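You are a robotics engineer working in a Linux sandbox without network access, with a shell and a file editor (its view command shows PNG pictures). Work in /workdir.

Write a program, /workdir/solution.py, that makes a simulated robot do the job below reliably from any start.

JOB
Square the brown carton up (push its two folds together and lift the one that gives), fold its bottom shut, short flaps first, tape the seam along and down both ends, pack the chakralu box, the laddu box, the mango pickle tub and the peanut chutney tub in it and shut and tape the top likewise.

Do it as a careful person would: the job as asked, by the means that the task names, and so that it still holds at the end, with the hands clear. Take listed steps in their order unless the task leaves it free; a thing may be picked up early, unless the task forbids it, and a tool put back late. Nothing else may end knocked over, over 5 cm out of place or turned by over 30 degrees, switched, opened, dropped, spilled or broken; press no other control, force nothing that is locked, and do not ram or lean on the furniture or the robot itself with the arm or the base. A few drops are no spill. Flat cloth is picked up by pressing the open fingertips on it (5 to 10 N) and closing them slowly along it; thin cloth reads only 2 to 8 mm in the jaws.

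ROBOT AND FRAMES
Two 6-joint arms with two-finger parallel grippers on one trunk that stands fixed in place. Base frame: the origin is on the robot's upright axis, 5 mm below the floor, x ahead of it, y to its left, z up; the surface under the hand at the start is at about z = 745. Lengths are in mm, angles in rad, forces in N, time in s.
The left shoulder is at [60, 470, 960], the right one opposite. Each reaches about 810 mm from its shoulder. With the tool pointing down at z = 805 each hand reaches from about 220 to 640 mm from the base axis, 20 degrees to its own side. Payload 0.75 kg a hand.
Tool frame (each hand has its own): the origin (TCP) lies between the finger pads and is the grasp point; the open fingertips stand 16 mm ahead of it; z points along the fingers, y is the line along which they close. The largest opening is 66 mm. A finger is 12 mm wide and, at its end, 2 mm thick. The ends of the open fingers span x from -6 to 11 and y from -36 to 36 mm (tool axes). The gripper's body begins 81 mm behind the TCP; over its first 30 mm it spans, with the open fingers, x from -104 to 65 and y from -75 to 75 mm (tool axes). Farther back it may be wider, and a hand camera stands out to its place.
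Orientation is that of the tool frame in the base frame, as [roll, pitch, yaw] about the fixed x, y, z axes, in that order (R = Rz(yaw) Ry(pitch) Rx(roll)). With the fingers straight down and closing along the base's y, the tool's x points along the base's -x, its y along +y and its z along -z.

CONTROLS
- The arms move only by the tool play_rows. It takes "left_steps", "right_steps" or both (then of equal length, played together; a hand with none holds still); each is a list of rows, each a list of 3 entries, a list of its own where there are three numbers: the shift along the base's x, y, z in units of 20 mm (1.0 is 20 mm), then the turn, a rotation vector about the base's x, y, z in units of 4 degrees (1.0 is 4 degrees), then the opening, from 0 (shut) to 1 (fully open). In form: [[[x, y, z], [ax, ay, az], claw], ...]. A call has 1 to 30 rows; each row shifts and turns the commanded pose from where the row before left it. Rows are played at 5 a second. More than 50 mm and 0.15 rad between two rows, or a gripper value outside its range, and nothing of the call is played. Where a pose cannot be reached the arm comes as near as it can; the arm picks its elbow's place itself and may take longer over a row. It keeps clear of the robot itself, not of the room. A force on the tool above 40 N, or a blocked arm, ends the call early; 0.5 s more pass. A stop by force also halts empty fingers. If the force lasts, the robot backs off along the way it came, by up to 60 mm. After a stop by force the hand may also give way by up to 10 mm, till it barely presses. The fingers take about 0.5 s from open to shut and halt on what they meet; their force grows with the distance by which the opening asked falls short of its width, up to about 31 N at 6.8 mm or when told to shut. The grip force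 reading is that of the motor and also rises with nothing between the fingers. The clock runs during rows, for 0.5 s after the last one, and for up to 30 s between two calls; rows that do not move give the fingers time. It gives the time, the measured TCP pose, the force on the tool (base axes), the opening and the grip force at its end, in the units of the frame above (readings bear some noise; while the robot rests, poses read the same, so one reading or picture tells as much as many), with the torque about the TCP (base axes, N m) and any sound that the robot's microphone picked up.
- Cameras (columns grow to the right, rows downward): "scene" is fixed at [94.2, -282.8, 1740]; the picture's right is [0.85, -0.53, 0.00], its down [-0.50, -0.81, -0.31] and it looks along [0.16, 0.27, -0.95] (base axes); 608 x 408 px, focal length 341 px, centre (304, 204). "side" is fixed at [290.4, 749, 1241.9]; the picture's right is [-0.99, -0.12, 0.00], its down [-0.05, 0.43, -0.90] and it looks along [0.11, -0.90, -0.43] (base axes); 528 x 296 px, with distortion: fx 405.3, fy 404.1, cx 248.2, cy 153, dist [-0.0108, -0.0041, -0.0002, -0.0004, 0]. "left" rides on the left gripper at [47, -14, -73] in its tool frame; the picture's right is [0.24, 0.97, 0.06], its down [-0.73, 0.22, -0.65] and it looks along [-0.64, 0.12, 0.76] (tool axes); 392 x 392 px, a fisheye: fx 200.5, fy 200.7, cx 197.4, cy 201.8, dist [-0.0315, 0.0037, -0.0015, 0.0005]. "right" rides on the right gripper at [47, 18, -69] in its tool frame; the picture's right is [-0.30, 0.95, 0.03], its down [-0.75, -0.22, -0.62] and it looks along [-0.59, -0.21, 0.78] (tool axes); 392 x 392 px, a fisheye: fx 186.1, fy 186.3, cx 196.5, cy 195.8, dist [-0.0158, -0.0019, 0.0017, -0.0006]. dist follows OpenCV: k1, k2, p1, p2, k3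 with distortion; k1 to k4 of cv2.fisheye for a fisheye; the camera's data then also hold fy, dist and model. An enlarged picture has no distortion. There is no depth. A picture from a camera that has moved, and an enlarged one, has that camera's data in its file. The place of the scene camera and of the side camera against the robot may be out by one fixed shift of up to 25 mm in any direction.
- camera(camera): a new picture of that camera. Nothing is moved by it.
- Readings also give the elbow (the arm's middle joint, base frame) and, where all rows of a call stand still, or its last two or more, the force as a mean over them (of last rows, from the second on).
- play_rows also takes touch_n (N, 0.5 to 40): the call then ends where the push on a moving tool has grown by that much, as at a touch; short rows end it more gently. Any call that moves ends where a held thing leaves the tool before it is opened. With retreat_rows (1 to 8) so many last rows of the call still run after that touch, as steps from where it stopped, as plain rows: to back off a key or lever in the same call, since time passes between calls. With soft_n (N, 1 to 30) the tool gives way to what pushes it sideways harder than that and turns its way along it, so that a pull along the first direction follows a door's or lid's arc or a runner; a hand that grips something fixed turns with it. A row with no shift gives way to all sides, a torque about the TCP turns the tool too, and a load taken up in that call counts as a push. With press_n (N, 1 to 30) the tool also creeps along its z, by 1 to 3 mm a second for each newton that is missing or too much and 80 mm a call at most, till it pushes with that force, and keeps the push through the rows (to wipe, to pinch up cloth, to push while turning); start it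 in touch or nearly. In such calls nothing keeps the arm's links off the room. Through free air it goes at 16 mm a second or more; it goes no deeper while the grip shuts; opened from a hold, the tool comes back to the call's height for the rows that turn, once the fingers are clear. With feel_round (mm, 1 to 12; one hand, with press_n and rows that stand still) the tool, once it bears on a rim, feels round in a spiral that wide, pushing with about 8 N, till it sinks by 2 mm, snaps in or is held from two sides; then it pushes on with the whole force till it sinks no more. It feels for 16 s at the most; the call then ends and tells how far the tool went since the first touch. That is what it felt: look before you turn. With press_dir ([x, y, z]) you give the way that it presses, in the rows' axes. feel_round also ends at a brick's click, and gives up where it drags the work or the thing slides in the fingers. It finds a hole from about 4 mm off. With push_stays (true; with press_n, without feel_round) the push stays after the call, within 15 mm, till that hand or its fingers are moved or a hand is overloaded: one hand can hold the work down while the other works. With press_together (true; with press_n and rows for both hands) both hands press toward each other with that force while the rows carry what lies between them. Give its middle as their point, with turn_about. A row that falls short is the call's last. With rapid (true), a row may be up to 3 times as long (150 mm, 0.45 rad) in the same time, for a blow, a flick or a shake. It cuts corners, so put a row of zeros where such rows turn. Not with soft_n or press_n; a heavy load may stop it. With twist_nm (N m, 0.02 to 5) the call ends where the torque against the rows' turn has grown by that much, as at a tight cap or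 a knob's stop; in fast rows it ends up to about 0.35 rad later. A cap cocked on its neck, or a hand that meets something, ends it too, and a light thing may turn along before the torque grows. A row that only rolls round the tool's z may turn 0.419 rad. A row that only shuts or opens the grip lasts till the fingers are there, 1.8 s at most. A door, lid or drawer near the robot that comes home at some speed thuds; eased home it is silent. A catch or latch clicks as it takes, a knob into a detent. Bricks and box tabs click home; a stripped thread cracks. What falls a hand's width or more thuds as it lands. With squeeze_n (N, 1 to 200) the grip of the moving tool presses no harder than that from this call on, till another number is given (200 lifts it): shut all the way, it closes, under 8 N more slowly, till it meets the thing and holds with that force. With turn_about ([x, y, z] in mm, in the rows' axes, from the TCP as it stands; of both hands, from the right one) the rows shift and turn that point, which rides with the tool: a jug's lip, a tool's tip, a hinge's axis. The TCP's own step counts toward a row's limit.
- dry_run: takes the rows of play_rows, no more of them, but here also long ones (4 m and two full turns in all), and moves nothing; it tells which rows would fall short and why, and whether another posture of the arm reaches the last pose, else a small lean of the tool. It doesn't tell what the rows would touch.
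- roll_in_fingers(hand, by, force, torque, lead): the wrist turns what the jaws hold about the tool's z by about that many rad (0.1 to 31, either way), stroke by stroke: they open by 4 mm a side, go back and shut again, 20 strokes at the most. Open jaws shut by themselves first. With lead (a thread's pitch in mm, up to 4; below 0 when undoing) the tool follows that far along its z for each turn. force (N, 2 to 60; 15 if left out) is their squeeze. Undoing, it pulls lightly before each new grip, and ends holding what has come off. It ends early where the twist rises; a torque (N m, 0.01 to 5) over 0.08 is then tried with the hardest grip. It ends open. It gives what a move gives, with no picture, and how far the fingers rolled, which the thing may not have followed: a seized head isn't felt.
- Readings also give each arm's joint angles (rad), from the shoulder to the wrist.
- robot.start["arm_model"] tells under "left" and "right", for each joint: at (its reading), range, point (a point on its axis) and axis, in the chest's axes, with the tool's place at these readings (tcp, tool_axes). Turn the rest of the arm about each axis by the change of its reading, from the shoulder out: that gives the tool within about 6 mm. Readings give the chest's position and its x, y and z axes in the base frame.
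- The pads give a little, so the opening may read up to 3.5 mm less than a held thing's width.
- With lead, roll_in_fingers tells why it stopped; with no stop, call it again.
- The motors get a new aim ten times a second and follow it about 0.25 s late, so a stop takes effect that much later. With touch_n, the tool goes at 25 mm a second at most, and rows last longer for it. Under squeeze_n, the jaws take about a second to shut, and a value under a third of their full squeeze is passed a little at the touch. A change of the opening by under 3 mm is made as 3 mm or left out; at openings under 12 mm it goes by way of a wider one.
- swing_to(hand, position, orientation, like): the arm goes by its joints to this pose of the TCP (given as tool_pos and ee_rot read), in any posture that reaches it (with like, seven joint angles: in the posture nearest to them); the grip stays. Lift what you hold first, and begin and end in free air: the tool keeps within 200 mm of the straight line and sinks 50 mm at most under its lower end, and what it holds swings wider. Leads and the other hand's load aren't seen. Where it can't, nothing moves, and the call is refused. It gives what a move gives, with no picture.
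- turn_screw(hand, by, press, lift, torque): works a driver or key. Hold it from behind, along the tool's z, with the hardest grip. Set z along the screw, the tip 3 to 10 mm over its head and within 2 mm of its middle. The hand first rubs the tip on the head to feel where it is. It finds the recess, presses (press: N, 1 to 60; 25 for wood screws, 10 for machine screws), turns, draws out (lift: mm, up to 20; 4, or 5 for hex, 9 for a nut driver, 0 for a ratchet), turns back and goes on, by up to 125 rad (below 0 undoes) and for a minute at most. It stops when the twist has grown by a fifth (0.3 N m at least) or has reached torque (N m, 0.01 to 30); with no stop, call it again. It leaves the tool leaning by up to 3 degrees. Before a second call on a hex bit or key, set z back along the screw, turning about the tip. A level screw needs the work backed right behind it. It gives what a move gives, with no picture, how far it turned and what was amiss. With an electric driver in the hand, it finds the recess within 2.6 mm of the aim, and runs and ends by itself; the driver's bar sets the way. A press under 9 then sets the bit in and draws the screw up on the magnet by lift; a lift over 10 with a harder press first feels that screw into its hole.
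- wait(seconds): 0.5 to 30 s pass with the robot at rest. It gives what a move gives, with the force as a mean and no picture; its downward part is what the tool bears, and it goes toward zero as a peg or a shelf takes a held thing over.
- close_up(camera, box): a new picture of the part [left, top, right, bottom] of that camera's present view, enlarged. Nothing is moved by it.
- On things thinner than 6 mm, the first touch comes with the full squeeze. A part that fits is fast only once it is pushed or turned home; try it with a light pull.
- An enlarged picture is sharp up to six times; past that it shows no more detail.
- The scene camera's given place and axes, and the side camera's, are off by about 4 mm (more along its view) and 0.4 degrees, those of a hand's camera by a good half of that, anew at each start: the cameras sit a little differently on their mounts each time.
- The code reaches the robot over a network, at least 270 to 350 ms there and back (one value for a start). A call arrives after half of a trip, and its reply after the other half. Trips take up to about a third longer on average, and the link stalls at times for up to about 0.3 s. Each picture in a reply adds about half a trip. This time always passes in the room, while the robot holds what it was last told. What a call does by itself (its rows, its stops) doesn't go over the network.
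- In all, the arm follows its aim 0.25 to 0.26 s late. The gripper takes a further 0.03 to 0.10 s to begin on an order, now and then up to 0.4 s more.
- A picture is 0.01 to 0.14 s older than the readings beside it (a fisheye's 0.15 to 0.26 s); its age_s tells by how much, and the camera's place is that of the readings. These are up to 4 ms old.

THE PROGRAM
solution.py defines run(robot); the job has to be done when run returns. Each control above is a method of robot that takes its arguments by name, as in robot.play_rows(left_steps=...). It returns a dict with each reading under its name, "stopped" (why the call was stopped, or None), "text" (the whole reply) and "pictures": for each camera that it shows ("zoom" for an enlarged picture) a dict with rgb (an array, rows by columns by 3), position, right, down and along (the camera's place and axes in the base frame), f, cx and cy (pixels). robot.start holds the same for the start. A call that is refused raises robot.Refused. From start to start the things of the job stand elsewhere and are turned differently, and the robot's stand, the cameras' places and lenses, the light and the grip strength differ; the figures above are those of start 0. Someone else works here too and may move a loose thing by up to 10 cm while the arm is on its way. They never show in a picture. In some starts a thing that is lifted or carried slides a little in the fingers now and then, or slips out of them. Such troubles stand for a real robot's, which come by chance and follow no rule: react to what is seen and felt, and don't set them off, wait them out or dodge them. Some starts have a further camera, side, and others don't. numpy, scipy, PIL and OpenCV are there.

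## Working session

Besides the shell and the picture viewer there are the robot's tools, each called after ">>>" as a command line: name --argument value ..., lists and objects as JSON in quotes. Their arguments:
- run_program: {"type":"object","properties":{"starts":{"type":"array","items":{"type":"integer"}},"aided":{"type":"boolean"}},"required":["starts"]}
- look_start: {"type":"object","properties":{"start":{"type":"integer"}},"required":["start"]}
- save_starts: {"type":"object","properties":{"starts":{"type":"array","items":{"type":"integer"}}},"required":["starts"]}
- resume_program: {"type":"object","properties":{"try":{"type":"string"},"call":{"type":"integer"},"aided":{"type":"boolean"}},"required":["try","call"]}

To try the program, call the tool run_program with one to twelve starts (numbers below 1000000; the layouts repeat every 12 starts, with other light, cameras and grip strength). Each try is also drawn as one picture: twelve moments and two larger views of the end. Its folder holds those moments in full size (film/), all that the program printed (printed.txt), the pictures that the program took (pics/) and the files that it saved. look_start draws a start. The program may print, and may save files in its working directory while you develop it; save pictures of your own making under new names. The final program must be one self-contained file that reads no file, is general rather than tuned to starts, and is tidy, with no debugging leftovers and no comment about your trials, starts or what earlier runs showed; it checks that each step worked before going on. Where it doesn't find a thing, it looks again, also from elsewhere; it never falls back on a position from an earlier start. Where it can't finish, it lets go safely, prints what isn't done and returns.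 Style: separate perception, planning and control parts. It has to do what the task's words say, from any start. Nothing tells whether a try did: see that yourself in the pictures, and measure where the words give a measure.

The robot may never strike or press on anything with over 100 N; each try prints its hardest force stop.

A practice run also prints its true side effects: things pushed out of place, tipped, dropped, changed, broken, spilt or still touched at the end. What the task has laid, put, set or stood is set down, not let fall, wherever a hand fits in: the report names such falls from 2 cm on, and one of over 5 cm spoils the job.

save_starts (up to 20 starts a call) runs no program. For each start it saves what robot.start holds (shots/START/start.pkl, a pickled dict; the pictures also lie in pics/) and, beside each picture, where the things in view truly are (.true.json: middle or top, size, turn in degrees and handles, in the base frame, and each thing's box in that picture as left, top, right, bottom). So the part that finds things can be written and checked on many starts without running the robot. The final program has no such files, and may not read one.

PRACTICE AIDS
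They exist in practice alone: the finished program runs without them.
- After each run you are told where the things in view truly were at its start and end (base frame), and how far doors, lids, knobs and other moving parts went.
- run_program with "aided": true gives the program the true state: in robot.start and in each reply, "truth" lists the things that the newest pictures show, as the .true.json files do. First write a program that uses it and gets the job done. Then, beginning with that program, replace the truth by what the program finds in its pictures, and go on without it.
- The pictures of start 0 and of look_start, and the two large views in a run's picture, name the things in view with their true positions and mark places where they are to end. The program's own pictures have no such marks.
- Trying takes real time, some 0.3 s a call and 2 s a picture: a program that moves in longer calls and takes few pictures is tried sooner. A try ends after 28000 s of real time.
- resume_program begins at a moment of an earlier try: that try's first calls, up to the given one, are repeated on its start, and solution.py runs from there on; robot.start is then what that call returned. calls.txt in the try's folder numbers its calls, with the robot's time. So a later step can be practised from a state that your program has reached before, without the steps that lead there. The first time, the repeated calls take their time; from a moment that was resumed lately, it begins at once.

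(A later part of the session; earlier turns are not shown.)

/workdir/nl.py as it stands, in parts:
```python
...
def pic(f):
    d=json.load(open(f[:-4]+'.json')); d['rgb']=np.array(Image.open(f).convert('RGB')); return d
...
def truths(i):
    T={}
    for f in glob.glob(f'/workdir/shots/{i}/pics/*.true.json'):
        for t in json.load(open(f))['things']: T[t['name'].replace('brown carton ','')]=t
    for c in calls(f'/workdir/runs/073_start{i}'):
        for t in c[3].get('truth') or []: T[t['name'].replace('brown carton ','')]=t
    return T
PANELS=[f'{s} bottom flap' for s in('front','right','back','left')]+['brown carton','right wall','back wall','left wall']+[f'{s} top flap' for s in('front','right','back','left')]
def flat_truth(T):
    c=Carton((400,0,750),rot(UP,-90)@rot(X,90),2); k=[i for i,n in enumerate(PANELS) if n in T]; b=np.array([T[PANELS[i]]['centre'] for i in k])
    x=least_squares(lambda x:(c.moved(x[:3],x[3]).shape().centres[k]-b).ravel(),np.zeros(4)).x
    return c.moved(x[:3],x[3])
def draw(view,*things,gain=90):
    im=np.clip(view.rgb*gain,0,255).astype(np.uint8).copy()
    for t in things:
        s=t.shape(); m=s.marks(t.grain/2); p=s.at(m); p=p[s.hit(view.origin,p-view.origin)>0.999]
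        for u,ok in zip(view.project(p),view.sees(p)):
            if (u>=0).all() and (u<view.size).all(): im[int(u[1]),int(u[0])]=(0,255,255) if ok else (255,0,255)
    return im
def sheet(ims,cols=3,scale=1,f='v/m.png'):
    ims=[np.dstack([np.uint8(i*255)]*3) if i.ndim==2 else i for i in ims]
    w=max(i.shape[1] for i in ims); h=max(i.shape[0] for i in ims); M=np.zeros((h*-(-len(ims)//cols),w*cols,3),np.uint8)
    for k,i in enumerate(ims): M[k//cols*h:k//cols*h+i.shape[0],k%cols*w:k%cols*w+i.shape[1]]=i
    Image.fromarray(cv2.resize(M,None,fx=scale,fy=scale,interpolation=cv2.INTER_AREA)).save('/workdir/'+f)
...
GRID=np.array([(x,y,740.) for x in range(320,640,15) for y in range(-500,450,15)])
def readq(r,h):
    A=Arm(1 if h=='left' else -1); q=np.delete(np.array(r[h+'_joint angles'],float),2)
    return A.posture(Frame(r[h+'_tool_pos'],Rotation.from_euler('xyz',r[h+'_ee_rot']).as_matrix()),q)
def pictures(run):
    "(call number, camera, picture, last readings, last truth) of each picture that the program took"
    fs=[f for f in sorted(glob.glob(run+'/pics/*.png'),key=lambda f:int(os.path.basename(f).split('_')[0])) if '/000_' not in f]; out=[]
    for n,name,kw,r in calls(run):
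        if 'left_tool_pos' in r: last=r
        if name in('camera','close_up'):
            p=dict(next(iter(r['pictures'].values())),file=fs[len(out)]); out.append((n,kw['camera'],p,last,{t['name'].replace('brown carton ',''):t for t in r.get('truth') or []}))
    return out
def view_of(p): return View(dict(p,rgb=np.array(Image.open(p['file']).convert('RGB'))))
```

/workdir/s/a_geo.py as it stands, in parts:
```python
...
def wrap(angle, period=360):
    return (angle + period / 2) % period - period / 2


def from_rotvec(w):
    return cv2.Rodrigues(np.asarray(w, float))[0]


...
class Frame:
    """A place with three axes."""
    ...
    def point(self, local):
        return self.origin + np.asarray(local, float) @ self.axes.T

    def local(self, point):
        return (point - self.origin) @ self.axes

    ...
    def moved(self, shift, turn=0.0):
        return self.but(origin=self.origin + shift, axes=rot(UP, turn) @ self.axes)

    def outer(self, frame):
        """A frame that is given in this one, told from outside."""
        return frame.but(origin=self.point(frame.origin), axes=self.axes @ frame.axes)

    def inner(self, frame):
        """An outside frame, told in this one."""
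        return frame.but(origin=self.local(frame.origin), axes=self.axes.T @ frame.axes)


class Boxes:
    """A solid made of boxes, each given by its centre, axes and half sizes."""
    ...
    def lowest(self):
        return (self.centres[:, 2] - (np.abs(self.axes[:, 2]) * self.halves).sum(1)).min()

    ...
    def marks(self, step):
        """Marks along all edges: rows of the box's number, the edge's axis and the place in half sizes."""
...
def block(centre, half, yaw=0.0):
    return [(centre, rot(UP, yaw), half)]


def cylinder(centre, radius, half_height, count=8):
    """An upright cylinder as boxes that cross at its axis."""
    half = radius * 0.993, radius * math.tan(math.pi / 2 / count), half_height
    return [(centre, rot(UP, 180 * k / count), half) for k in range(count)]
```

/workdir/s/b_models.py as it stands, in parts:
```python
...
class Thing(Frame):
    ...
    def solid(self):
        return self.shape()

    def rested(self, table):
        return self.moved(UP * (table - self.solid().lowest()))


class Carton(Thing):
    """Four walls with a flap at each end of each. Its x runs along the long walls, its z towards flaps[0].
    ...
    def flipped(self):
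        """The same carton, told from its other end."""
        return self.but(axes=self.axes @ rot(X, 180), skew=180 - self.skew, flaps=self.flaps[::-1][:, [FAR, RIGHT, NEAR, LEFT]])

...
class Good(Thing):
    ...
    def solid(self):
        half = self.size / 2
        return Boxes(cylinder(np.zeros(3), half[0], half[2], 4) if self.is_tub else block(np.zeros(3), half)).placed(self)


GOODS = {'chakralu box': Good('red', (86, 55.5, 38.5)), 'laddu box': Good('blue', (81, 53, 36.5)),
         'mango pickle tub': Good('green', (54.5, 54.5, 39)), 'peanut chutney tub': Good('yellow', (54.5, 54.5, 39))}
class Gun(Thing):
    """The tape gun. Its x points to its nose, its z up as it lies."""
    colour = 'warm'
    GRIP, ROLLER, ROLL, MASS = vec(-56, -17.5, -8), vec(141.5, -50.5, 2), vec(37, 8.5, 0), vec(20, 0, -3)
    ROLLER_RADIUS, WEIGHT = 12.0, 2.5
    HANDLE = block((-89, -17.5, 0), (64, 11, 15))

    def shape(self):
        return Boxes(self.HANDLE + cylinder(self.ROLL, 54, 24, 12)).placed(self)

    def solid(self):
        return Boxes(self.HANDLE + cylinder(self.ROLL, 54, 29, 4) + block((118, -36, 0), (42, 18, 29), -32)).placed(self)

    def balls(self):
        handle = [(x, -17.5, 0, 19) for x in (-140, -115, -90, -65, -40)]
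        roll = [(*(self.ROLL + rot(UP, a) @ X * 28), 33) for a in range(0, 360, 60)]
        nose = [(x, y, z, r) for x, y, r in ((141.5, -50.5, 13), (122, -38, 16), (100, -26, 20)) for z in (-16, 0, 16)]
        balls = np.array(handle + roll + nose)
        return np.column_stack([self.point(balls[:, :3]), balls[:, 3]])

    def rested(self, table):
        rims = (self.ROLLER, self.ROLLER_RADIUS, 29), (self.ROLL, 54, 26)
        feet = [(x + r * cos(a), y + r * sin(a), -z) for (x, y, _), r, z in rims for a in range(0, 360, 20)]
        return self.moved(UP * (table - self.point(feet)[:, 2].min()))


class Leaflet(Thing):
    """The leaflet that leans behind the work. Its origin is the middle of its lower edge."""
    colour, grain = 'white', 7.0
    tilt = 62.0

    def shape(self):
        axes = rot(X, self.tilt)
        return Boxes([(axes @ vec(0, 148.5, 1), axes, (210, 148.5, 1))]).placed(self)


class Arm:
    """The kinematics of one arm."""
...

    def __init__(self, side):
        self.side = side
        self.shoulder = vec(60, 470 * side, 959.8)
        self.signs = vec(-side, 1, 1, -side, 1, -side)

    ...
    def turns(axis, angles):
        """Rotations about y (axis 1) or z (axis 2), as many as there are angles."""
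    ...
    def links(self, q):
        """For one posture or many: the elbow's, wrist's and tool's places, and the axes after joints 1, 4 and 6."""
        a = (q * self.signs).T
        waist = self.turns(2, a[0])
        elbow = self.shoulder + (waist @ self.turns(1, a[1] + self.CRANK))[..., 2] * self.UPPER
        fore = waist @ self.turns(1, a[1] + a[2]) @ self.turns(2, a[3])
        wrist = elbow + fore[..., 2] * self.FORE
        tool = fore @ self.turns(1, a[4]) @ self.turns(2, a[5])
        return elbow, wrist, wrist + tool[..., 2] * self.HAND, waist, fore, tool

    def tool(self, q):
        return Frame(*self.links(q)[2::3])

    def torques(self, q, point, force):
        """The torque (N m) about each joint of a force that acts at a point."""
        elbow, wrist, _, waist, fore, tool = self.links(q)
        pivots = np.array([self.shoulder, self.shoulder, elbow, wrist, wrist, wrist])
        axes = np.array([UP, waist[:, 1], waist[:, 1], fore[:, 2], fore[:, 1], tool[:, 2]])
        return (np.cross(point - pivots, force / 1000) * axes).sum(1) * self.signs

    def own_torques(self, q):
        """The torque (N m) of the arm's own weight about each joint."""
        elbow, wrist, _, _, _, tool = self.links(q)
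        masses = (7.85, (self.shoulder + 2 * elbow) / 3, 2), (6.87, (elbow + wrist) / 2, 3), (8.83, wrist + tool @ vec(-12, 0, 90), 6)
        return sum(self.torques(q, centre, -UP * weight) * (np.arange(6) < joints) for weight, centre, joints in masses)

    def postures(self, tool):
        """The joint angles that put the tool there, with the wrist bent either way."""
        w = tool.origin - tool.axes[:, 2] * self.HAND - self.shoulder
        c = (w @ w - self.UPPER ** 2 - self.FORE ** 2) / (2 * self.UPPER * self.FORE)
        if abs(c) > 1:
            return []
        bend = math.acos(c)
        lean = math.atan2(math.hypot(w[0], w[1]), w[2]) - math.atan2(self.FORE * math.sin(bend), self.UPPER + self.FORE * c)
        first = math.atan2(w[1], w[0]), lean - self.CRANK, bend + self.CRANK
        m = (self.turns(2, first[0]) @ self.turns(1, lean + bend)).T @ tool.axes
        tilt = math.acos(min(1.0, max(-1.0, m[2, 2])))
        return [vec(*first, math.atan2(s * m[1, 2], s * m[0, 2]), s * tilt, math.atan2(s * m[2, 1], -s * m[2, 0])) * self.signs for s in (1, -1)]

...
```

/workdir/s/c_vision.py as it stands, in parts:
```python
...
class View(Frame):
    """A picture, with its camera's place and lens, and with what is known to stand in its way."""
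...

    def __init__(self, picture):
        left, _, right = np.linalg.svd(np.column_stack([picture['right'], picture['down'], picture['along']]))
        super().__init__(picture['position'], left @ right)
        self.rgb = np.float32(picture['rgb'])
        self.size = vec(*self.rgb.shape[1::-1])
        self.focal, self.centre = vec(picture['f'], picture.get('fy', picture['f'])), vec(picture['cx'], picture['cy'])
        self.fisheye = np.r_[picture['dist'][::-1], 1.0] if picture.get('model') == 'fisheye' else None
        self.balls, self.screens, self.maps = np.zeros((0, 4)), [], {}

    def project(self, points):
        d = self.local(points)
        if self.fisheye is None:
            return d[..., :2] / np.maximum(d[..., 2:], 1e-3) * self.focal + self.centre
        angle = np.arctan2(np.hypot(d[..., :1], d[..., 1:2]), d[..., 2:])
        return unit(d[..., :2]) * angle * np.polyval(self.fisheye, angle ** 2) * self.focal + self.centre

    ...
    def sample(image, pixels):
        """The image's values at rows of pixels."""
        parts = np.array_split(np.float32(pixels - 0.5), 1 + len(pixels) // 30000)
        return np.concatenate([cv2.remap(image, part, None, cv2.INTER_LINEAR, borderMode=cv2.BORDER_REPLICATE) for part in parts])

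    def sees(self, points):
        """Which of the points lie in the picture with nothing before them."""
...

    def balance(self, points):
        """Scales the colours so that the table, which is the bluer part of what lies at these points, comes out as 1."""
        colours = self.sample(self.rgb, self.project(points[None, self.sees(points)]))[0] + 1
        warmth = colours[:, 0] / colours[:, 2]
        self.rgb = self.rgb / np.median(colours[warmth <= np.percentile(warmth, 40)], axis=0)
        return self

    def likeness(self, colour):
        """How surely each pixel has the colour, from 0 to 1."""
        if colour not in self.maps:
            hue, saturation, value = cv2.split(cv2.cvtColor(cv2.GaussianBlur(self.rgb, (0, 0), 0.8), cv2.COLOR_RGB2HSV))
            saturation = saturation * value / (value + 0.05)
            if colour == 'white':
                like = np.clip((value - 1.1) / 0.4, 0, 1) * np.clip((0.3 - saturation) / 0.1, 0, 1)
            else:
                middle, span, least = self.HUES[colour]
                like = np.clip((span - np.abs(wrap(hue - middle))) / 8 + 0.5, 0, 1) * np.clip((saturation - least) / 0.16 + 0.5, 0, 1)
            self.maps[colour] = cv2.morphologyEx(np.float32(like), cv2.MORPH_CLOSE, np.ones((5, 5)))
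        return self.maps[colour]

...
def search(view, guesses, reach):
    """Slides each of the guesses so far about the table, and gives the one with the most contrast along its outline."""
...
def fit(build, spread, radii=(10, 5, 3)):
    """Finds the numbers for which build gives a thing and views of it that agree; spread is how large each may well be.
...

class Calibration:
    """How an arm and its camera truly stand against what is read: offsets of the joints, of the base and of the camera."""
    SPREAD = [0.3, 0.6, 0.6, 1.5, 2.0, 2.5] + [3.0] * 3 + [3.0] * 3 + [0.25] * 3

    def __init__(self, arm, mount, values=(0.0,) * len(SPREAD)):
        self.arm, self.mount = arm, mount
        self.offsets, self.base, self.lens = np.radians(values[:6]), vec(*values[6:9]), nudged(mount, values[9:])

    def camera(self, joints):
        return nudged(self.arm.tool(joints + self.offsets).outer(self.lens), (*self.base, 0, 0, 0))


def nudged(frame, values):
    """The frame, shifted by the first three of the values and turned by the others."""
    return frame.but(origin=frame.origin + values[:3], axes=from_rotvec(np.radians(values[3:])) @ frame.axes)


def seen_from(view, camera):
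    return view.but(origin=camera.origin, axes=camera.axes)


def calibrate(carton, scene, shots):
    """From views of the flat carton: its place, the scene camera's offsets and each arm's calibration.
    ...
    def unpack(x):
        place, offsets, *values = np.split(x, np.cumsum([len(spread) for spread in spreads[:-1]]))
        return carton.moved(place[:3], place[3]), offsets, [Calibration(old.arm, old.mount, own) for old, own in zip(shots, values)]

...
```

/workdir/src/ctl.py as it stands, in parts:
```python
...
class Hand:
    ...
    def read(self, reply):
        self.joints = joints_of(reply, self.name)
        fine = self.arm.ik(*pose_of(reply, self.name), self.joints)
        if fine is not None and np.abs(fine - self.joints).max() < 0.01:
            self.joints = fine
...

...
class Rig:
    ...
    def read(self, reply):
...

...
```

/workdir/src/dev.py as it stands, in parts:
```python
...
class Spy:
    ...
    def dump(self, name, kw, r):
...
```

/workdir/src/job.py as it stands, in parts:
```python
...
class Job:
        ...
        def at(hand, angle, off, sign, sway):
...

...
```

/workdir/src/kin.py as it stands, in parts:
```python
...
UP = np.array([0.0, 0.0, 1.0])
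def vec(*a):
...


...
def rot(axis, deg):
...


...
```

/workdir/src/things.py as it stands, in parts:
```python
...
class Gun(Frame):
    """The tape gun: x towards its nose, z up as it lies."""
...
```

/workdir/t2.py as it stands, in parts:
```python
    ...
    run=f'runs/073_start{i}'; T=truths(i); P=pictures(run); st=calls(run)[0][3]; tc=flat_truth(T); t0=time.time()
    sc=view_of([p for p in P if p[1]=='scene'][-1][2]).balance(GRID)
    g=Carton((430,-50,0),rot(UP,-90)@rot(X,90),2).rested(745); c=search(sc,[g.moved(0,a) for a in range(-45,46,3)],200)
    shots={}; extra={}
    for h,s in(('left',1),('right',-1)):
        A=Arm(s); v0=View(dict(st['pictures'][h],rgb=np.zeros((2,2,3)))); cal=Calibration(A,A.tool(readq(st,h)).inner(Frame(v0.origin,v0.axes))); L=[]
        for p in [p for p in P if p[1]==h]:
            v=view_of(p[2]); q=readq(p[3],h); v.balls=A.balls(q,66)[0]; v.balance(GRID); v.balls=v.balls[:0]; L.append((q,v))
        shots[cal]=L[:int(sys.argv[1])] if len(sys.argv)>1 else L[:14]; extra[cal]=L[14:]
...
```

View /workdir/v/m.png

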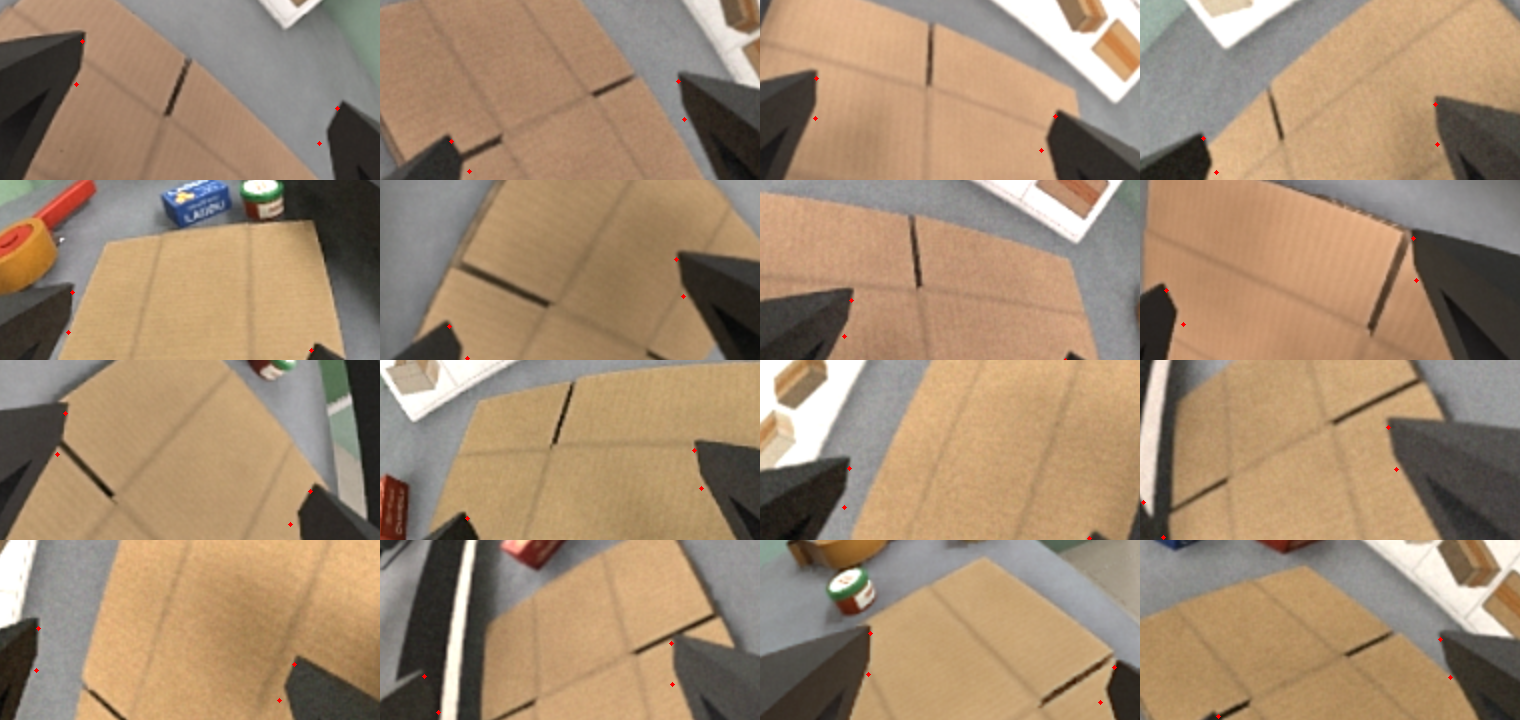

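```bash
cd /workdir && python3 - <<'E'
p='s/c_vision.py'; s=open(p).read()
a=s.index('    def balance('); b=s.index('    def likeness')
s=s[:a]+'''    def grey(self, points):
        """The colour of the table: that of the bluer part of what is seen at these points."""
        colours = self.sample(self.rgb, self.project(points[None, self.sees(points)]))[0] + 1
        warmth = colours[:, 0] / colours[:, 2]
        return np.median(colours[warmth <= np.percentile(warmth, 40)], axis=0)

'''+s[b:]
s=s.replace("def __init__(self, picture):","def __init__(self, picture, grey=1.0):").replace("np.float32(picture['rgb'])","np.float32(picture['rgb'] / grey)")
open(p,'w').write(s)
s=open('nl.py').read()
s=s.replace("def view_of(p): return View(dict(p,rgb=np.array(Image.open(p['file']).convert('RGB'))))","""_G={}
def view_of(p,cam='scene'):
    f=os.path.dirname(p['file'])+f'/000_{cam}.png'
    if f not in _G: _G[f]=View(pic(f)).grey(GRID)
    return View(dict(p,rgb=np.array(Image.open(p['file']).convert('RGB'))),_G[f])""")
open('nl.py','w').write(s)
s=open('t2.py').read()
s=s.replace(".balance(GRID)\n    g","\n    g").replace("view_of(p[2]); q","view_of(p[2],h); q").replace(" v.balance(GRID); v.balls=v.balls[:0];","")
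open('t2.py','w').write(s)
s=open('s/c_vision.py').read()
s=s.replace("""def seen_from(view, camera):
    return view.but(origin=camera.origin, axes=camera.axes)""",'''def seen_from(view, camera):
    """A hand's view, with the camera and the fingers before it put elsewhere."""
    balls = np.column_stack([camera.point(view.local(view.balls[:, :3])), view.balls[:, 3]])
    return view.but(origin=camera.origin, axes=camera.axes, balls=balls)''')
open('s/c_vision.py','w').write(s)
E
python3 t2.py 14; cp /tmp/cal14.pkl /tmp/cal.pkl
cat > t3.py <<'E'
from nl import *
res=pickle.load(open('/tmp/cal.pkl','rb')); ims=[]
for i,(c,off,cals) in res.items():
    P=pictures(f'runs/073_start{i}'); T=truths(i); tc=flat_truth(T); table=c.solid().lowest()
    true=lambda n: c.outer(tc.inner(Frame(T[n]['centre'],rot(UP,T[n]['yaw']))))
    Z=[nudged(view_of(p[2]),off) for p in P if p[1]=='scene']; H=[]
    for h,cal in zip(('left','right'),cals):
        for p in [p for p in P if p[1]==h][14:]:
            v=view_of(p[2],h); q=readq(p[3],h); v.balls=cal.arm.balls(q,66)[0]; H.append(seen_from(v,cal.camera(q)))
    def vary(g,x): return g.moved((x[0],x[1],0),x[2]).but(size=g.size*(1+x[3])).rested(table)
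    line=[]
    for (n,g),v in zip(GOODS.items(),Z[2:]):
        t=true(n); g=g.moved(t.origin+(20,30,0)).rested(table); g=search(v,[g.moved(0,a) for a in ([0] if g.is_tub else range(0,180,8))],100)
        x,k=fit(lambda x:(vary(g,x),[v]),(5,5,5*(not g.is_tub),0.06),(6,3,3)); g=vary(g,x)
        hv=min(H,key=lambda v:np.linalg.norm(v.origin-t.origin)); x,k2=fit(lambda x:(vary(g,x),[hv]),(5,5,5*(not g.is_tub),0.001),(8,4,3))
        print(i,n[:4],(g.origin-t.origin)[:2],'%.0f'%(0 if g.is_tub else wrap(g.yaw-t.yaw,180)),'size',g.size-T[n]['size'],k[0],'hand',x[:3],k2[0])
        if i in(2,): ims+=[draw(hv,vary(g,x))[:200,60:330]]
    if 'red tape gun' in T:
        t=true('red tape gun'); g=Gun(t.origin+(20,20,0),np.eye(3)).rested(table); v=Z[6] if len(Z)>8 else Z[1]
        g=search(v,[g.moved(0,a) for a in range(0,360,5)],100); x,k=fit(lambda x:(g.moved((*x[:2],0),x[2]),[v]),(5,5,5),(6,3,3)); g=g.moved((*x[:2],0),x[2])
        x,k2=fit(lambda x:(g.moved((*x[:2],0),x[2]),[H[-1]]),(5,5,5),(8,4,3)); print(i,'GUN',t.local(g.origin),'%.1f'%wrap(g.yaw-t.yaw),k[0],'hand',np.r_[x[:2],0]@g.axes,'%.1f'%x[2],k2[0])
        if i in(0,4,7,9): ims+=[draw(H[-1],g)[:250,10:330]]
    t=true('carton leaflet'); g=Leaflet((700,0,table),rot(UP,-90)); v=Z[0]; g=search(v,[g.moved(0,a) for a in range(-18,19,3)],250)
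    b=lambda x:g.moved((*x[:2],0),x[2]).but(tilt=62+x[3]); x,k=fit(lambda x:(b(x),[v]),(10,10,4,5),(5,3,3)); print(i,'LEAF',t.local(b(x).origin),'%.1f'%(b(x).yaw-t.yaw),x[3:],k[0])
sheet(ims,4,1.3)
E
python3 t3.py
```

```text
0 4s carton err [ 2.1  0.8 -0. ] -0.45 scene [-17.8   4.5 -16.4   0.1  -0.5  -0.3] fit 0.99 min 0.94
2 4s carton err [ 0.1 -1.6 -0.9] -0.07 scene [-14.5   0.4 -20.5   0.1  -0.4   0.3] fit 1.00 min 0.99
3 4s carton err [ 2.8 -0.4  1. ] -0.25 scene [-11.   -0.7 -10.8   0.4  -0.5  -0.2] fit 0.98 min 0.90
4 4s carton err [-4.1  0.5 -0. ] 0.10 scene [-11.6 -13.2  -5.5   0.5   0.4   0.2] fit 1.00 min 0.99
6 4s carton err [-0.5 -1.9  1.9] -0.22 scene [ -1.    7.5 -11.    0.4  -1.1  -0.4] fit 1.00 min 0.99
7 3s carton err [ 1.3 -1.4  1.2] 0.05 scene [-10.  -17.5 -12.5   0.3  -0.6   0.4] fit 1.00 min 0.97
9 4s carton err [7.5 2.6 2. ] 0.38 scene [ 10.9   7.9 -13.5   0.3  -0.2   0.8] fit 0.99 min 0.90
11 3s carton err [5.1 0.8 1.1] 0.11 scene [ 4.7 -4.4 -9.7 -0.1 -0.6  0. ] fit 1.00 min 0.97
0 chak [-0.   0.9] 0 size [-0.8 -0.2 -0.1] [88 88] hand [-2.4  2.1 -0.2] [84 84]
0 ladd [-0.4 -0.2] 0 size [-0.6 -0.6 -0. ] [76 84] hand [-2.9  1.  -0.4] [77 78]
0 mang [-0.  -0.1] 0 size [-1.6 -1.6 -1. ] [74 74] hand [1.9 0.5 0. ] [66 66]
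0 pean [-0.6  0. ] 0 size [-1.4 -1.4 -0.9] [64 64] hand [1.8 1.2 0. ] [61 62]
0 GUN [-0.4  0.4  0. ] 0.4 [148 177] hand [1.1 3.4 0. ] -0.3 [ 81 122]
0 LEAF [  -2.1  -92.  -133. ] 0.3 [-7.5] [174 204]
2 chak [ 0.3 -1.1] 1 size [-0.7 -0.5 -0.6] [88 88] hand [-0.6  2.2 -1. ] [23 23]
2 ladd [-0.3 -1.1] 0 size [-0.4  0.1 -0.5] [63 84] hand [-0.1  1.1 -0. ] [69 78]
2 mang [0.2 0.1] 0 size [-1.3 -1.3 -2. ] [66 66] hand [-1.8  2.3  0. ] [66 66]
2 pean [-0.2  1.3] 0 size [-1.  -1.  -1.8] [62 62] hand [-3.1  1.3  0. ] [18 18]
2 GUN [0.5 0.8 0.1] 0.9 [ 99 165] hand [-1.4  4.5  0. ] -1.0 [ 82 141]
2 LEAF [   0.6  -92.8 -132.9] 0.3 [0.5] [123 123]
3 chak [-0.5  0.1] -0 size [-0.3 -0.9  0.1] [90 90] hand [-1.4 -0.3 -0.3] [84 84]
3 ladd [-0.5  1.5] 0 size [-1.  -0.9 -0.2] [83 85] hand [ 1.2 -0.4  0.6] [78 78]
3 mang [0.2 0.2] 0 size [-1.4 -1.4 -0.4] [72 72] hand [1.5 0.4 0. ] [20 20]
3 pean [0.2 0.3] 0 size [-0.7 -0.7  0.1] [65 65] hand [-2. -0.  0.] [67 67]
3 GUN [-1.3  2.   0.3] -1.2 [123 185] hand [ 0.2 -1.5  0. ] 0.8 [ 81 103]
3 LEAF [  -2.5  -92.9 -132.7] 0.2 [-4.2] [173 204]
4 chak [-0.4 -0.6] -0 size [-0.8  0.   0.2] [93 93] hand [-0.  -0.5 -0.2] [88 88]
4 ladd [0.7 0.4] 0 size [-0.3  0.2 -0.1] [70 84] hand [-0.2  0.  -0.4] [73 84]
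4 mang [ 0.2 -0.6] 0 size [-1.3 -1.3 -1.3] [59 63] hand [0. 0. 0.] [0 0]
4 pean [-0.7  0.7] 0 size [-0.8 -0.8 -0.9] [70 70] hand [-1.3 -0.4  0. ] [60 60]
4 GUN [-0.   0.5  0.5] 0.1 [134 165] hand [-1.5 -0.   0. ] 0.2 [ 74 115]
4 LEAF [  -0.1  -92.3 -132.5] -0.0 [-0.2] [118 146]
6 chak [-0.8 -1. ] 0 size [-0.9 -0.8 -0.6] [88 88] hand [-0.9  0.9 -0.2] [92 92]
6 ladd [-0.4 -0.8] 0 size [-1.5 -0.7 -0.9] [74 84] hand [-0.8  0.9 -0.3] [81 88]
6 mang [-0.3  0.3] 0 size [-1.3 -1.3 -2. ] [64 64] hand [-0.1  0.9  0. ] [60 60]
6 pean [-0.1  0.4] 0 size [-1.1 -1.1 -1.8] [65 65] hand [0. 0. 0.] [0 0]
6 GUN [0.1 0.4 0.3] 1.1 [131 181] hand [0.5 0.8 0. ] -0.8 [ 55 103]
6 LEAF [   0.7  -93.5 -132.7] 0.2 [-0.3] [130 142]
7 chak [ 0.1 -0.4] -0 size [-1.3 -0.6  0. ] [88 88] hand [ 0.5 -0.7 -0.1] [84 84]
7 ladd [-0.7  1.8] -0 size [-1.5 -0.3 -0.1] [69 84] hand [-3.1 -0.5  0.2] [79 79]
7 mang [-0.2  1.1] 0 size [-1.  -1.  -2.8] [63 63] hand [-0.8 -0.5  0. ] [60 60]
7 pean [-0.4  0.9] 0 size [-0.9 -0.9 -2.7] [71 71] hand [-2.7 -1.4  0. ] [53 60]
7 GUN [-0.4  2.1  0.5] 0.7 [127 183] hand [-3.8  1.8  0. ] -1.1 [ 90 139]
7 LEAF [   2.4  -93.9 -132.5] 0.1 [-5.2] [130 156]
9 chak [-1.   0.1] -0 size [-0.8 -1.  -0.5] [88 88] hand [ 0.   0.6 -0.5] [92 92]
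9 ladd [-0.3 -0.5] 0 size [-1.  -0.7 -0.6] [79 84] hand [-0.3  0.3 -0.6] [73 84]
9 mang [-0.6  1.1] 0 size [-1.1 -1.1  1.3] [64 64] hand [-1.9 -1.5  0. ] [58 69]
9 pean [0.3 0.2] 0 size [-1.  -1.   1.3] [74 74] hand [-1.9 -0.1  0. ] [65 65]
9 GUN [-0.7  2.1  0. ] -0.5 [124 169] hand [-1.  -1.7  0. ] 0.3 [ 84 128]
9 LEAF [   1.  -93. -132.] 0.4 [-4.3] [169 176]
11 chak [0.2 0.1] -0 size [-0.5 -0.5  0.2] [88 88] hand [-0.1 -0.4 -0.1] [92 92]
11 ladd [0.1 0.3] -0 size [-1.  -0.3 -0. ] [84 84] hand [ 0.  -0.1 -0.4] [81 84]
11 mang [-0.8  0.5] 0 size [-1.1 -1.1 -0.4] [64 64] hand [ 0.4 -1.   0. ] [66 66]
11 pean [-1.1  0.8] 0 size [-1.  -1.  -0.4] [68 68] hand [ 0.1 -0.3  0. ] [61 65]
11 GUN [-1.9  1.5  0.1] -0.4 [133 176] hand [ 0.8 -1.6  0. ] 0.7 [64 65]
11 LEAF [  -2.3  -93.2 -131.9] -0.1 [-5.1] [171 182]
```

View /workdir/v/m.png

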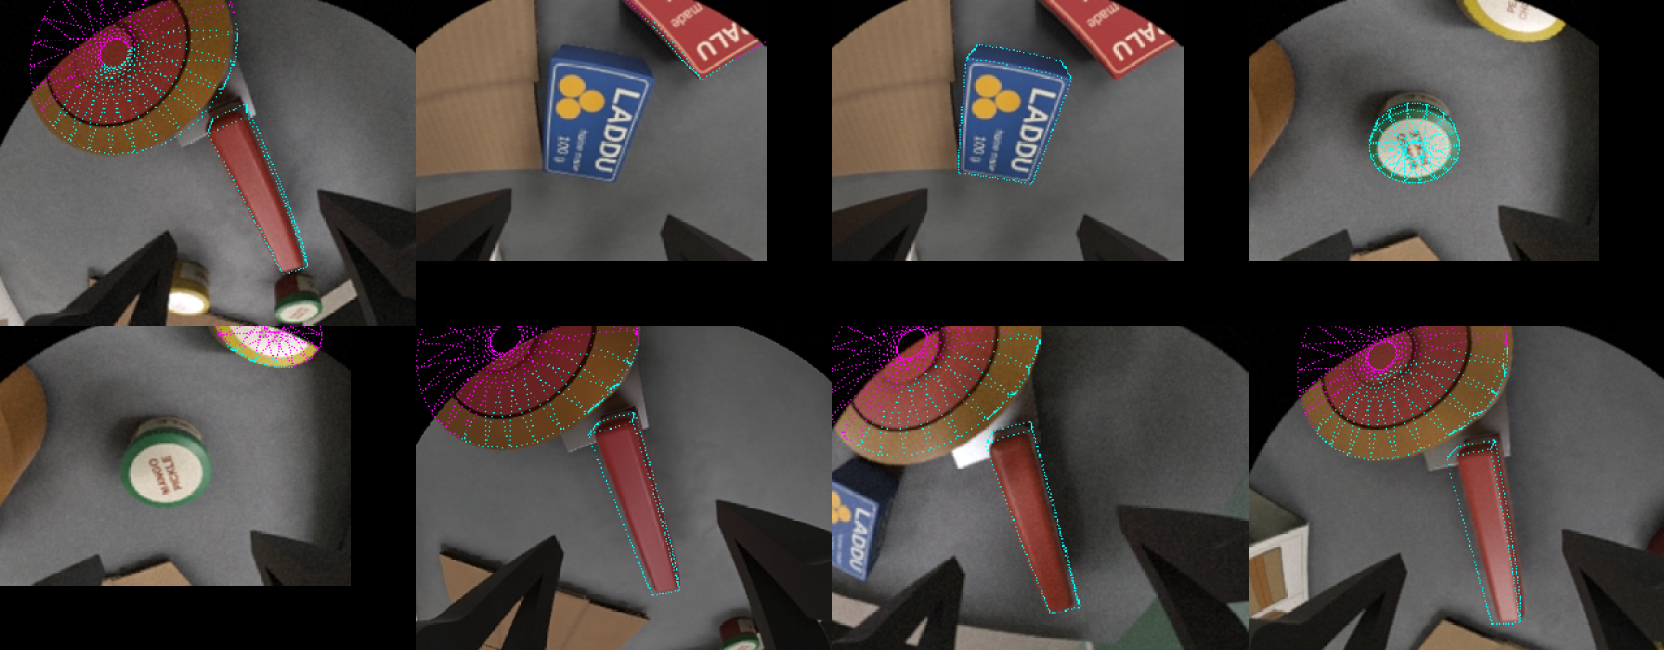

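```bash
cd /workdir && sed -i 's/    tilt = 62.0//; s/rot(X, self.tilt)/rot(X, 57)/' s/b_models.py && python3 - <<'E'
s=open('/workdir/s/b_models.py').read().replace("'white', 7.0\n\n\n","'white', 7.0\n\n"); open('/workdir/s/b_models.py','w').write(s)
E
cat > t4.py <<'E'
from nl import *
import nl
res=pickle.load(open('/tmp/cal.pkl','rb'))
B=list(Calibration.SPREAD); C0=Calibration
class Cal(C0):
    def __init__(s,arm,mount,values=np.zeros(35)): C0.__init__(s,arm,mount,values[:15]); s.v=values[15:]
    def camera(s,q):
        k=(s.arm.side,)+tuple(q)
        if k not in G: G[k]=s.arm.own_torques(q)
        g=G[k]; t=s.arm.tool(q+s.offsets+np.radians(s.v[:6]*g+s.v[6:12]*np.tanh(g/0.05)+s.v[14:20]*(q-vec(.7,0,1.6,0,1,0)))).outer(s.lens); R=from_rotvec(np.radians([*s.v[12:14],0]))
        return Frame(s.arm.shoulder+R@(t.origin-s.arm.shoulder)+s.base,R@t.axes)
G={}; nl.Calibration=Cal
sag=[0,.1,.15,.5,.5,2]; bl=[0,0,0,.3,.3,.3]; z=[0]*6
def vary(g,x,table): return g.moved((x[0],x[1],0),x[2]).but(size=g.size*(1+x[3])).rested(table)
for name,sp in {'plain':z+z+[0,0]+z,'sag':sag+z+[0,0]+z,'backlash':z+bl+[0,0]+z,'tilt':z+z+[.3,.3]+z,'scale':z+z+[0,0]+[.3]*6,'all':sag+bl+[.3,.3]+[.3]*6}.items():
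    if name not in sys.argv: continue
    Cal.SPREAD=B+sp; E=[]; V=[]
    for i,(c,off,cals) in res.items():
        P=pictures(f'runs/073_start{i}'); T=truths(i); tc=flat_truth(T); L={}
        for h,cal in zip(('left','right'),cals):
            L[cal]=[]
            for p in [p for p in P if p[1]==h]:
                v=view_of(p[2],h); q=readq(p[3],h); v.balls=cal.arm.balls(q,66)[0]; L[cal].append((q,v))
        Z=[view_of(p[2]) for p in P if p[1]=='scene']
        (c,off,cals),k=calibrate(c,Z[-1],{a:l[:14] for a,l in L.items()}); table=c.solid().lowest(); V+=[a.v for a in cals]
        H=[seen_from(v,a.camera(q)) for a,l in zip(cals,L.values()) for q,v in l[14:]]
        for (n,g),v in zip(GOODS.items(),Z[2:]):
            v=nudged(v,off); t=c.outer(tc.inner(Frame(T[n]['centre'],rot(UP,T[n]['yaw'])))); g=g.moved(t.origin,t.yaw).rested(table)
            x,k=fit(lambda x:(vary(g,x,table),[v]),(5,5,5*(not g.is_tub),0.06),(10,6,3)); g=vary(g,x,table)
            hv=min(H,key=lambda v:np.linalg.norm(v.origin-t.origin)); x,k2=fit(lambda x:(g.moved(x),[hv]),(5,5,5),(8,4,3))
            if k2[0,0]>50: E.append(x)
    V=np.array(V); u=np.array(sp)>0
    print(name,np.round(np.mean(E,0),2).tolist(),np.round(np.std(E,0),2).tolist(),'\n  mean',np.round(V.mean(0)[u],2).tolist(),'\n  std',np.round(V.std(0)[u],2).tolist())
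E
export OMP_NUM_THREADS=1 OPENBLAS_NUM_THREADS=1; python3 t4.py plain sag backlash tilt & python3 t4.py scale all; wait
cat > t5.py <<'E'
from nl import *
res=pickle.load(open('/tmp/cal.pkl','rb')); D=[]
for i,(c,off,cals) in res.items():
    P=pictures(f'runs/073_start{i}'); T=truths(i); tc=flat_truth(T); t=T['red tape gun']; g=c.outer(tc.inner(Gun(t['centre'],rot(UP,t['yaw']))))
    Z=[nudged(view_of(p[2]),off) for p in P if p[1]=='scene']; p=[p for p in P if p[1]=='right'][-1]
    v=view_of(p[2],'right'); q=readq(p[3],'right'); v.balls=cals[1].arm.balls(q,66)[0]; v=seen_from(v,cals[1].camera(q))
    D+=[seen_from(w,g.inner(w)) for w in (Z[6] if len(Z)>8 else Z[1],v)]
class G(Gun):
    def shape(s):
        x=s.x; c=(-89+x[0],-17.5+x[1],x[2])
        return Boxes(block(c,(63+x[3],10.5+x[4],11+x[5]))+block(c,(63+x[3],6.5+x[6],15+x[7]))+cylinder(s.ROLL+x[8:11],54+x[11],24+x[12],12))
def b(x):
    g=G((0,0,0),np.eye(3)); g.x=x
    return g,[seen_from(v,Frame((*y[:2],0),rot(UP,y[2])).outer(v)) for v,y in zip(D,x[13:].reshape(-1,3))]
x,k=fit(b,[2]*13+[.6,.6,.3,2,2,.4]*8,(8,5,3,3)); print(x[:13],(k[:,0]/k[:,1]).round(2).tolist())
E
python3 t5.py
```

```text
scale [-0.89, -0.62, -0.29] [1.39, 1.22, 1.15] 
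  mean [0.02, 0.02, -0.01, -0.01, 0.02, 0.01] 
  std [0.15, 0.12, 0.08, 0.02, 0.03, 0.01]
all [-0.49, -0.89, -0.43] [1.08, 1.24, 1.2] 
  mean [-0.03, -0.0, -0.0, -0.09, -0.13, 0.0, 0.02, 0.02, 0.06, -0.15, 0.0, 0.1, -0.07, -0.01, -0.01, 0.01] 
  std [0.02, 0.06, 0.15, 0.18, 1.01, 0.04, 0.04, 0.06, 0.15, 0.27, 0.19, 0.15, 0.07, 0.02, 0.06, 0.01]
plain [-0.65, 0.05, -0.24] [1.27, 0.82, 1.17] 
  mean [] 
  std []
sag [-0.74, -0.17, -0.15] [1.36, 0.87, 1.12] 
  mean [-0.0, 0.01, -0.02, -0.01, 0.46] 
  std [0.01, 0.04, 0.11, 0.09, 0.82]
backlash [-0.66, 0.01, -0.09] [1.25, 0.79, 1.06] 
  mean [0.0, 0.01, 0.03] 
  std [0.03, 0.03, 0.06]
tilt [-0.18, -0.16, -0.04] [0.91, 0.63, 1.2] 
  mean [0.06, -0.12] 
  std [0.12, 0.25]
[ 1.   0.7 -0.5  1.1 -0.4  2.3  2.8 -0.2 -0.9  1.5  0.8 -0.4  0.9] [0.88, 0.84, 0.83, 0.74, 0.95, 0.85, 0.86, 0.86, 0.87, 0.81, 0.92, 0.9, 0.89, 0.84, 0.91, 1.0]
```

```bash
cd /workdir
python3 - <<'E'
p='s/b_models.py'; s=open(p).read()
s=s.replace("vec(-56, -17.5, -8), vec(141.5, -50.5, 2), vec(37, 8.5, 0)","vec(-56, -17, -8), vec(141.5, -50.5, 2), vec(36, 10, 1)").replace("block((-89, -17.5, 0), (64, 11, 15))","block((-88, -17, 0), (64, 9.8, 14))").replace("cylinder(self.ROLL, 54, 24, 12)","cylinder(self.ROLL, 53.6, 25, 12)").replace("(x, -17.5, 0, 19)","(x, -17, 0, 19)")
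s=s.replace('''    def __init__(self, side):
        self.side = side
        self.shoulder = vec(60, 470 * side, 959.8)
''','''    def __init__(self, side, shift=(0, 0, 0), tilt=(0, 0)):
        self.side = side
        self.shoulder, self.base = vec(60, 470 * side, 959.8) + shift, from_rotvec(np.radians([*tilt, 0]))
''').replace("waist = self.turns(2, a[0])","waist = self.base @ self.turns(2, a[0])").replace("[UP, waist[:, 1]","[waist[:, 2], waist[:, 1]")
s=s.replace("w = tool.origin - tool.axes[:, 2] * self.HAND - self.shoulder","w = (tool.origin - tool.axes[:, 2] * self.HAND - self.shoulder) @ self.base").replace("m = (self.turns(2, first[0])","m = (self.base @ self.turns(2, first[0])")
open(p,'w').write(s)
p='s/c_vision.py'; s=open(p).read()
a=s.index('class Calibration'); b=s.index('def nudged')
s=s[:a]+'''class Calibration:
    """How an arm and its camera truly stand against what is read: offsets of the joints, of the base and of the camera."""
    SPREAD = (0.4, 0.5, 0.5, 1.5, 1.5, 3.5) + (3, 3, 3, 0.25, 0.25) + (3, 3, 3, 0.25, 0.25, 0.25)

    def __init__(self, side, mount, values=(0,) * len(SPREAD)):
        self.mount = mount
        self.offsets, self.arm, self.lens = np.radians(values[:6]), Arm(side, values[6:9], values[9:11]), nudged(mount, values[11:])

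    def camera(self, joints):
        return self.arm.tool(joints + self.offsets).outer(self.lens)


'''+s[b:]
s=s.replace("Calibration(old.arm, old.mount, own)","Calibration(old.arm.side, old.mount, own)")
open(p,'w').write(s)
s=open('t2.py').read().replace("Calibration(A,","Calibration(s,").replace("v.base,","v.arm.shoulder,"); open('t2.py','w').write(s)
E
python3 t2.py 14 && cp /tmp/cal14.pkl cal073.pkl
cat >> nl.py <<'E'
def true_carton(T,up=UP):
    S=('front','right','back','left'); sk=[T[k]['now'] for k in('left wall','right wall') if k in T]+[180-T[k]['now'] for k in('back wall',) if k in T]
    k=[i for i,n in enumerate(PANELS) if n in T]
    if not sk or len(k)<4: return None
    c=Carton((0,0,0),np.eye(3),sk[0]); c.flaps=np.array([[T.get(f'{s} {e} flap',{}).get('now',0) for s in S] for e in('bottom','top')],float)
    P=c.shape().centres[k]; Q=np.array([T[PANELS[i]]['centre'] for i in k],float)
    F=Rotation.align_vectors(Q-Q.mean(0),P-P.mean(0))[0].as_matrix(); c=c.but(origin=Q.mean(0)-F@P.mean(0),axes=F)
    return c if F[:,2]@up>-0.3 else c.flipped()
E
cat > t6.py <<'E'
from nl import *
c0,off,cals=pickle.load(open('cal073.pkl','rb'))[11]; tc=flat_truth(truths(11)); table=c0.solid().lowest(); ims=[]; D=[]
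for run in ('050','052','053','066','068'):
    seen=None
    for n,cam,p,r,T in pictures(f'runs/{run}_start11'):
        t=true_carton(T)
        if cam!='scene' or t is None: continue
        t=c0.outer(tc.inner(t)); v=nudged(view_of(p),off)
        if np.linalg.norm(v.project(t.origin)-v.size/2)>90 or v.focal[0]>1300: continue
        v.balls=np.vstack([a.arm.balls(readq(r,h)+a.offsets,r[h+'_gripper_width'])[0] for h,a in zip(('left','right'),cals)])
        s=t.shape(); vis=v.sees(s.at(s.marks(10))).mean()
        key=np.r_[t.flaps[0],t.origin,vis*100]
        if vis<0.6 or (seen is not None and np.abs(key-seen).max()<12): continue
        seen=key; D.append((run,n,v,t)); ims.append(draw(v,t,gain=110)[:,100:508]); print(run,n,t.flaps[0],t.skew,'%.2f'%vis)
pickle.dump(D,open('/tmp/states.pkl','wb')); sheet(ims[:15],5,0.9)
E
python3 t6.py
```

```text
0 4s carton err [1.3 0.5 1.2] -0.19 scene [-17.7   3.2 -15.1   0.1  -0.5  -0.1] fit 0.99 min 0.94
2 4s carton err [-0.6 -1.4 -0.2] -0.05 scene [-15.2   0.5 -19.9   0.1  -0.4   0.3] fit 1.00 min 0.99
3 4s carton err [ 2.5 -0.2  1. ] -0.17 scene [-11.4  -0.7 -10.7   0.4  -0.5  -0.1] fit 0.98 min 0.89
4 4s carton err [-4.7  0.7  0.4] 0.14 scene [-12.3 -13.3  -5.1   0.5   0.4   0.3] fit 1.00 min 0.99
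6 4s carton err [-0.8 -1.9  2. ] -0.10 scene [ -1.3   7.  -11.    0.3  -1.1  -0.3] fit 1.00 min 0.99
7 4s carton err [ 1.2 -1.2  1.4] -0.03 scene [-10.4 -17.  -12.3   0.3  -0.6   0.3] fit 1.00 min 0.97
9 4s carton err [7.7 2.4 1.9] 0.35 scene [ 11.    7.7 -13.6   0.3  -0.2   0.7] fit 0.99 min 0.90
11 4s carton err [5.4 1.1 1.2] 0.13 scene [ 5.  -4.2 -9.6 -0.1 -0.6  0. ] fit 1.00 min 0.97Traceback (most recent call last):
  File "/workdir/t6.py", line 8, in <module>
    t=c0.outer(tc.inner(t)); v=nudged(view_of(p),off)
                                      ~~~~~~~^^^
  File "/workdir/nl.py", line 56, in view_of
    if f not in _G: _G[f]=View(pic(f)).grey(GRID)
                               ~~~^^^
  File "/workdir/nl.py", line 8, in pic
    d=json.load(open(f[:-4]+'.json')); d['rgb']=np.array(Image.open(f).convert('RGB')); return d
                ~~~~^^^^^^^^^^^^^^^^
FileNotFoundError: [Errno 2] No such file or directory: 'runs/050_start11/pics/000_scene.json'
```

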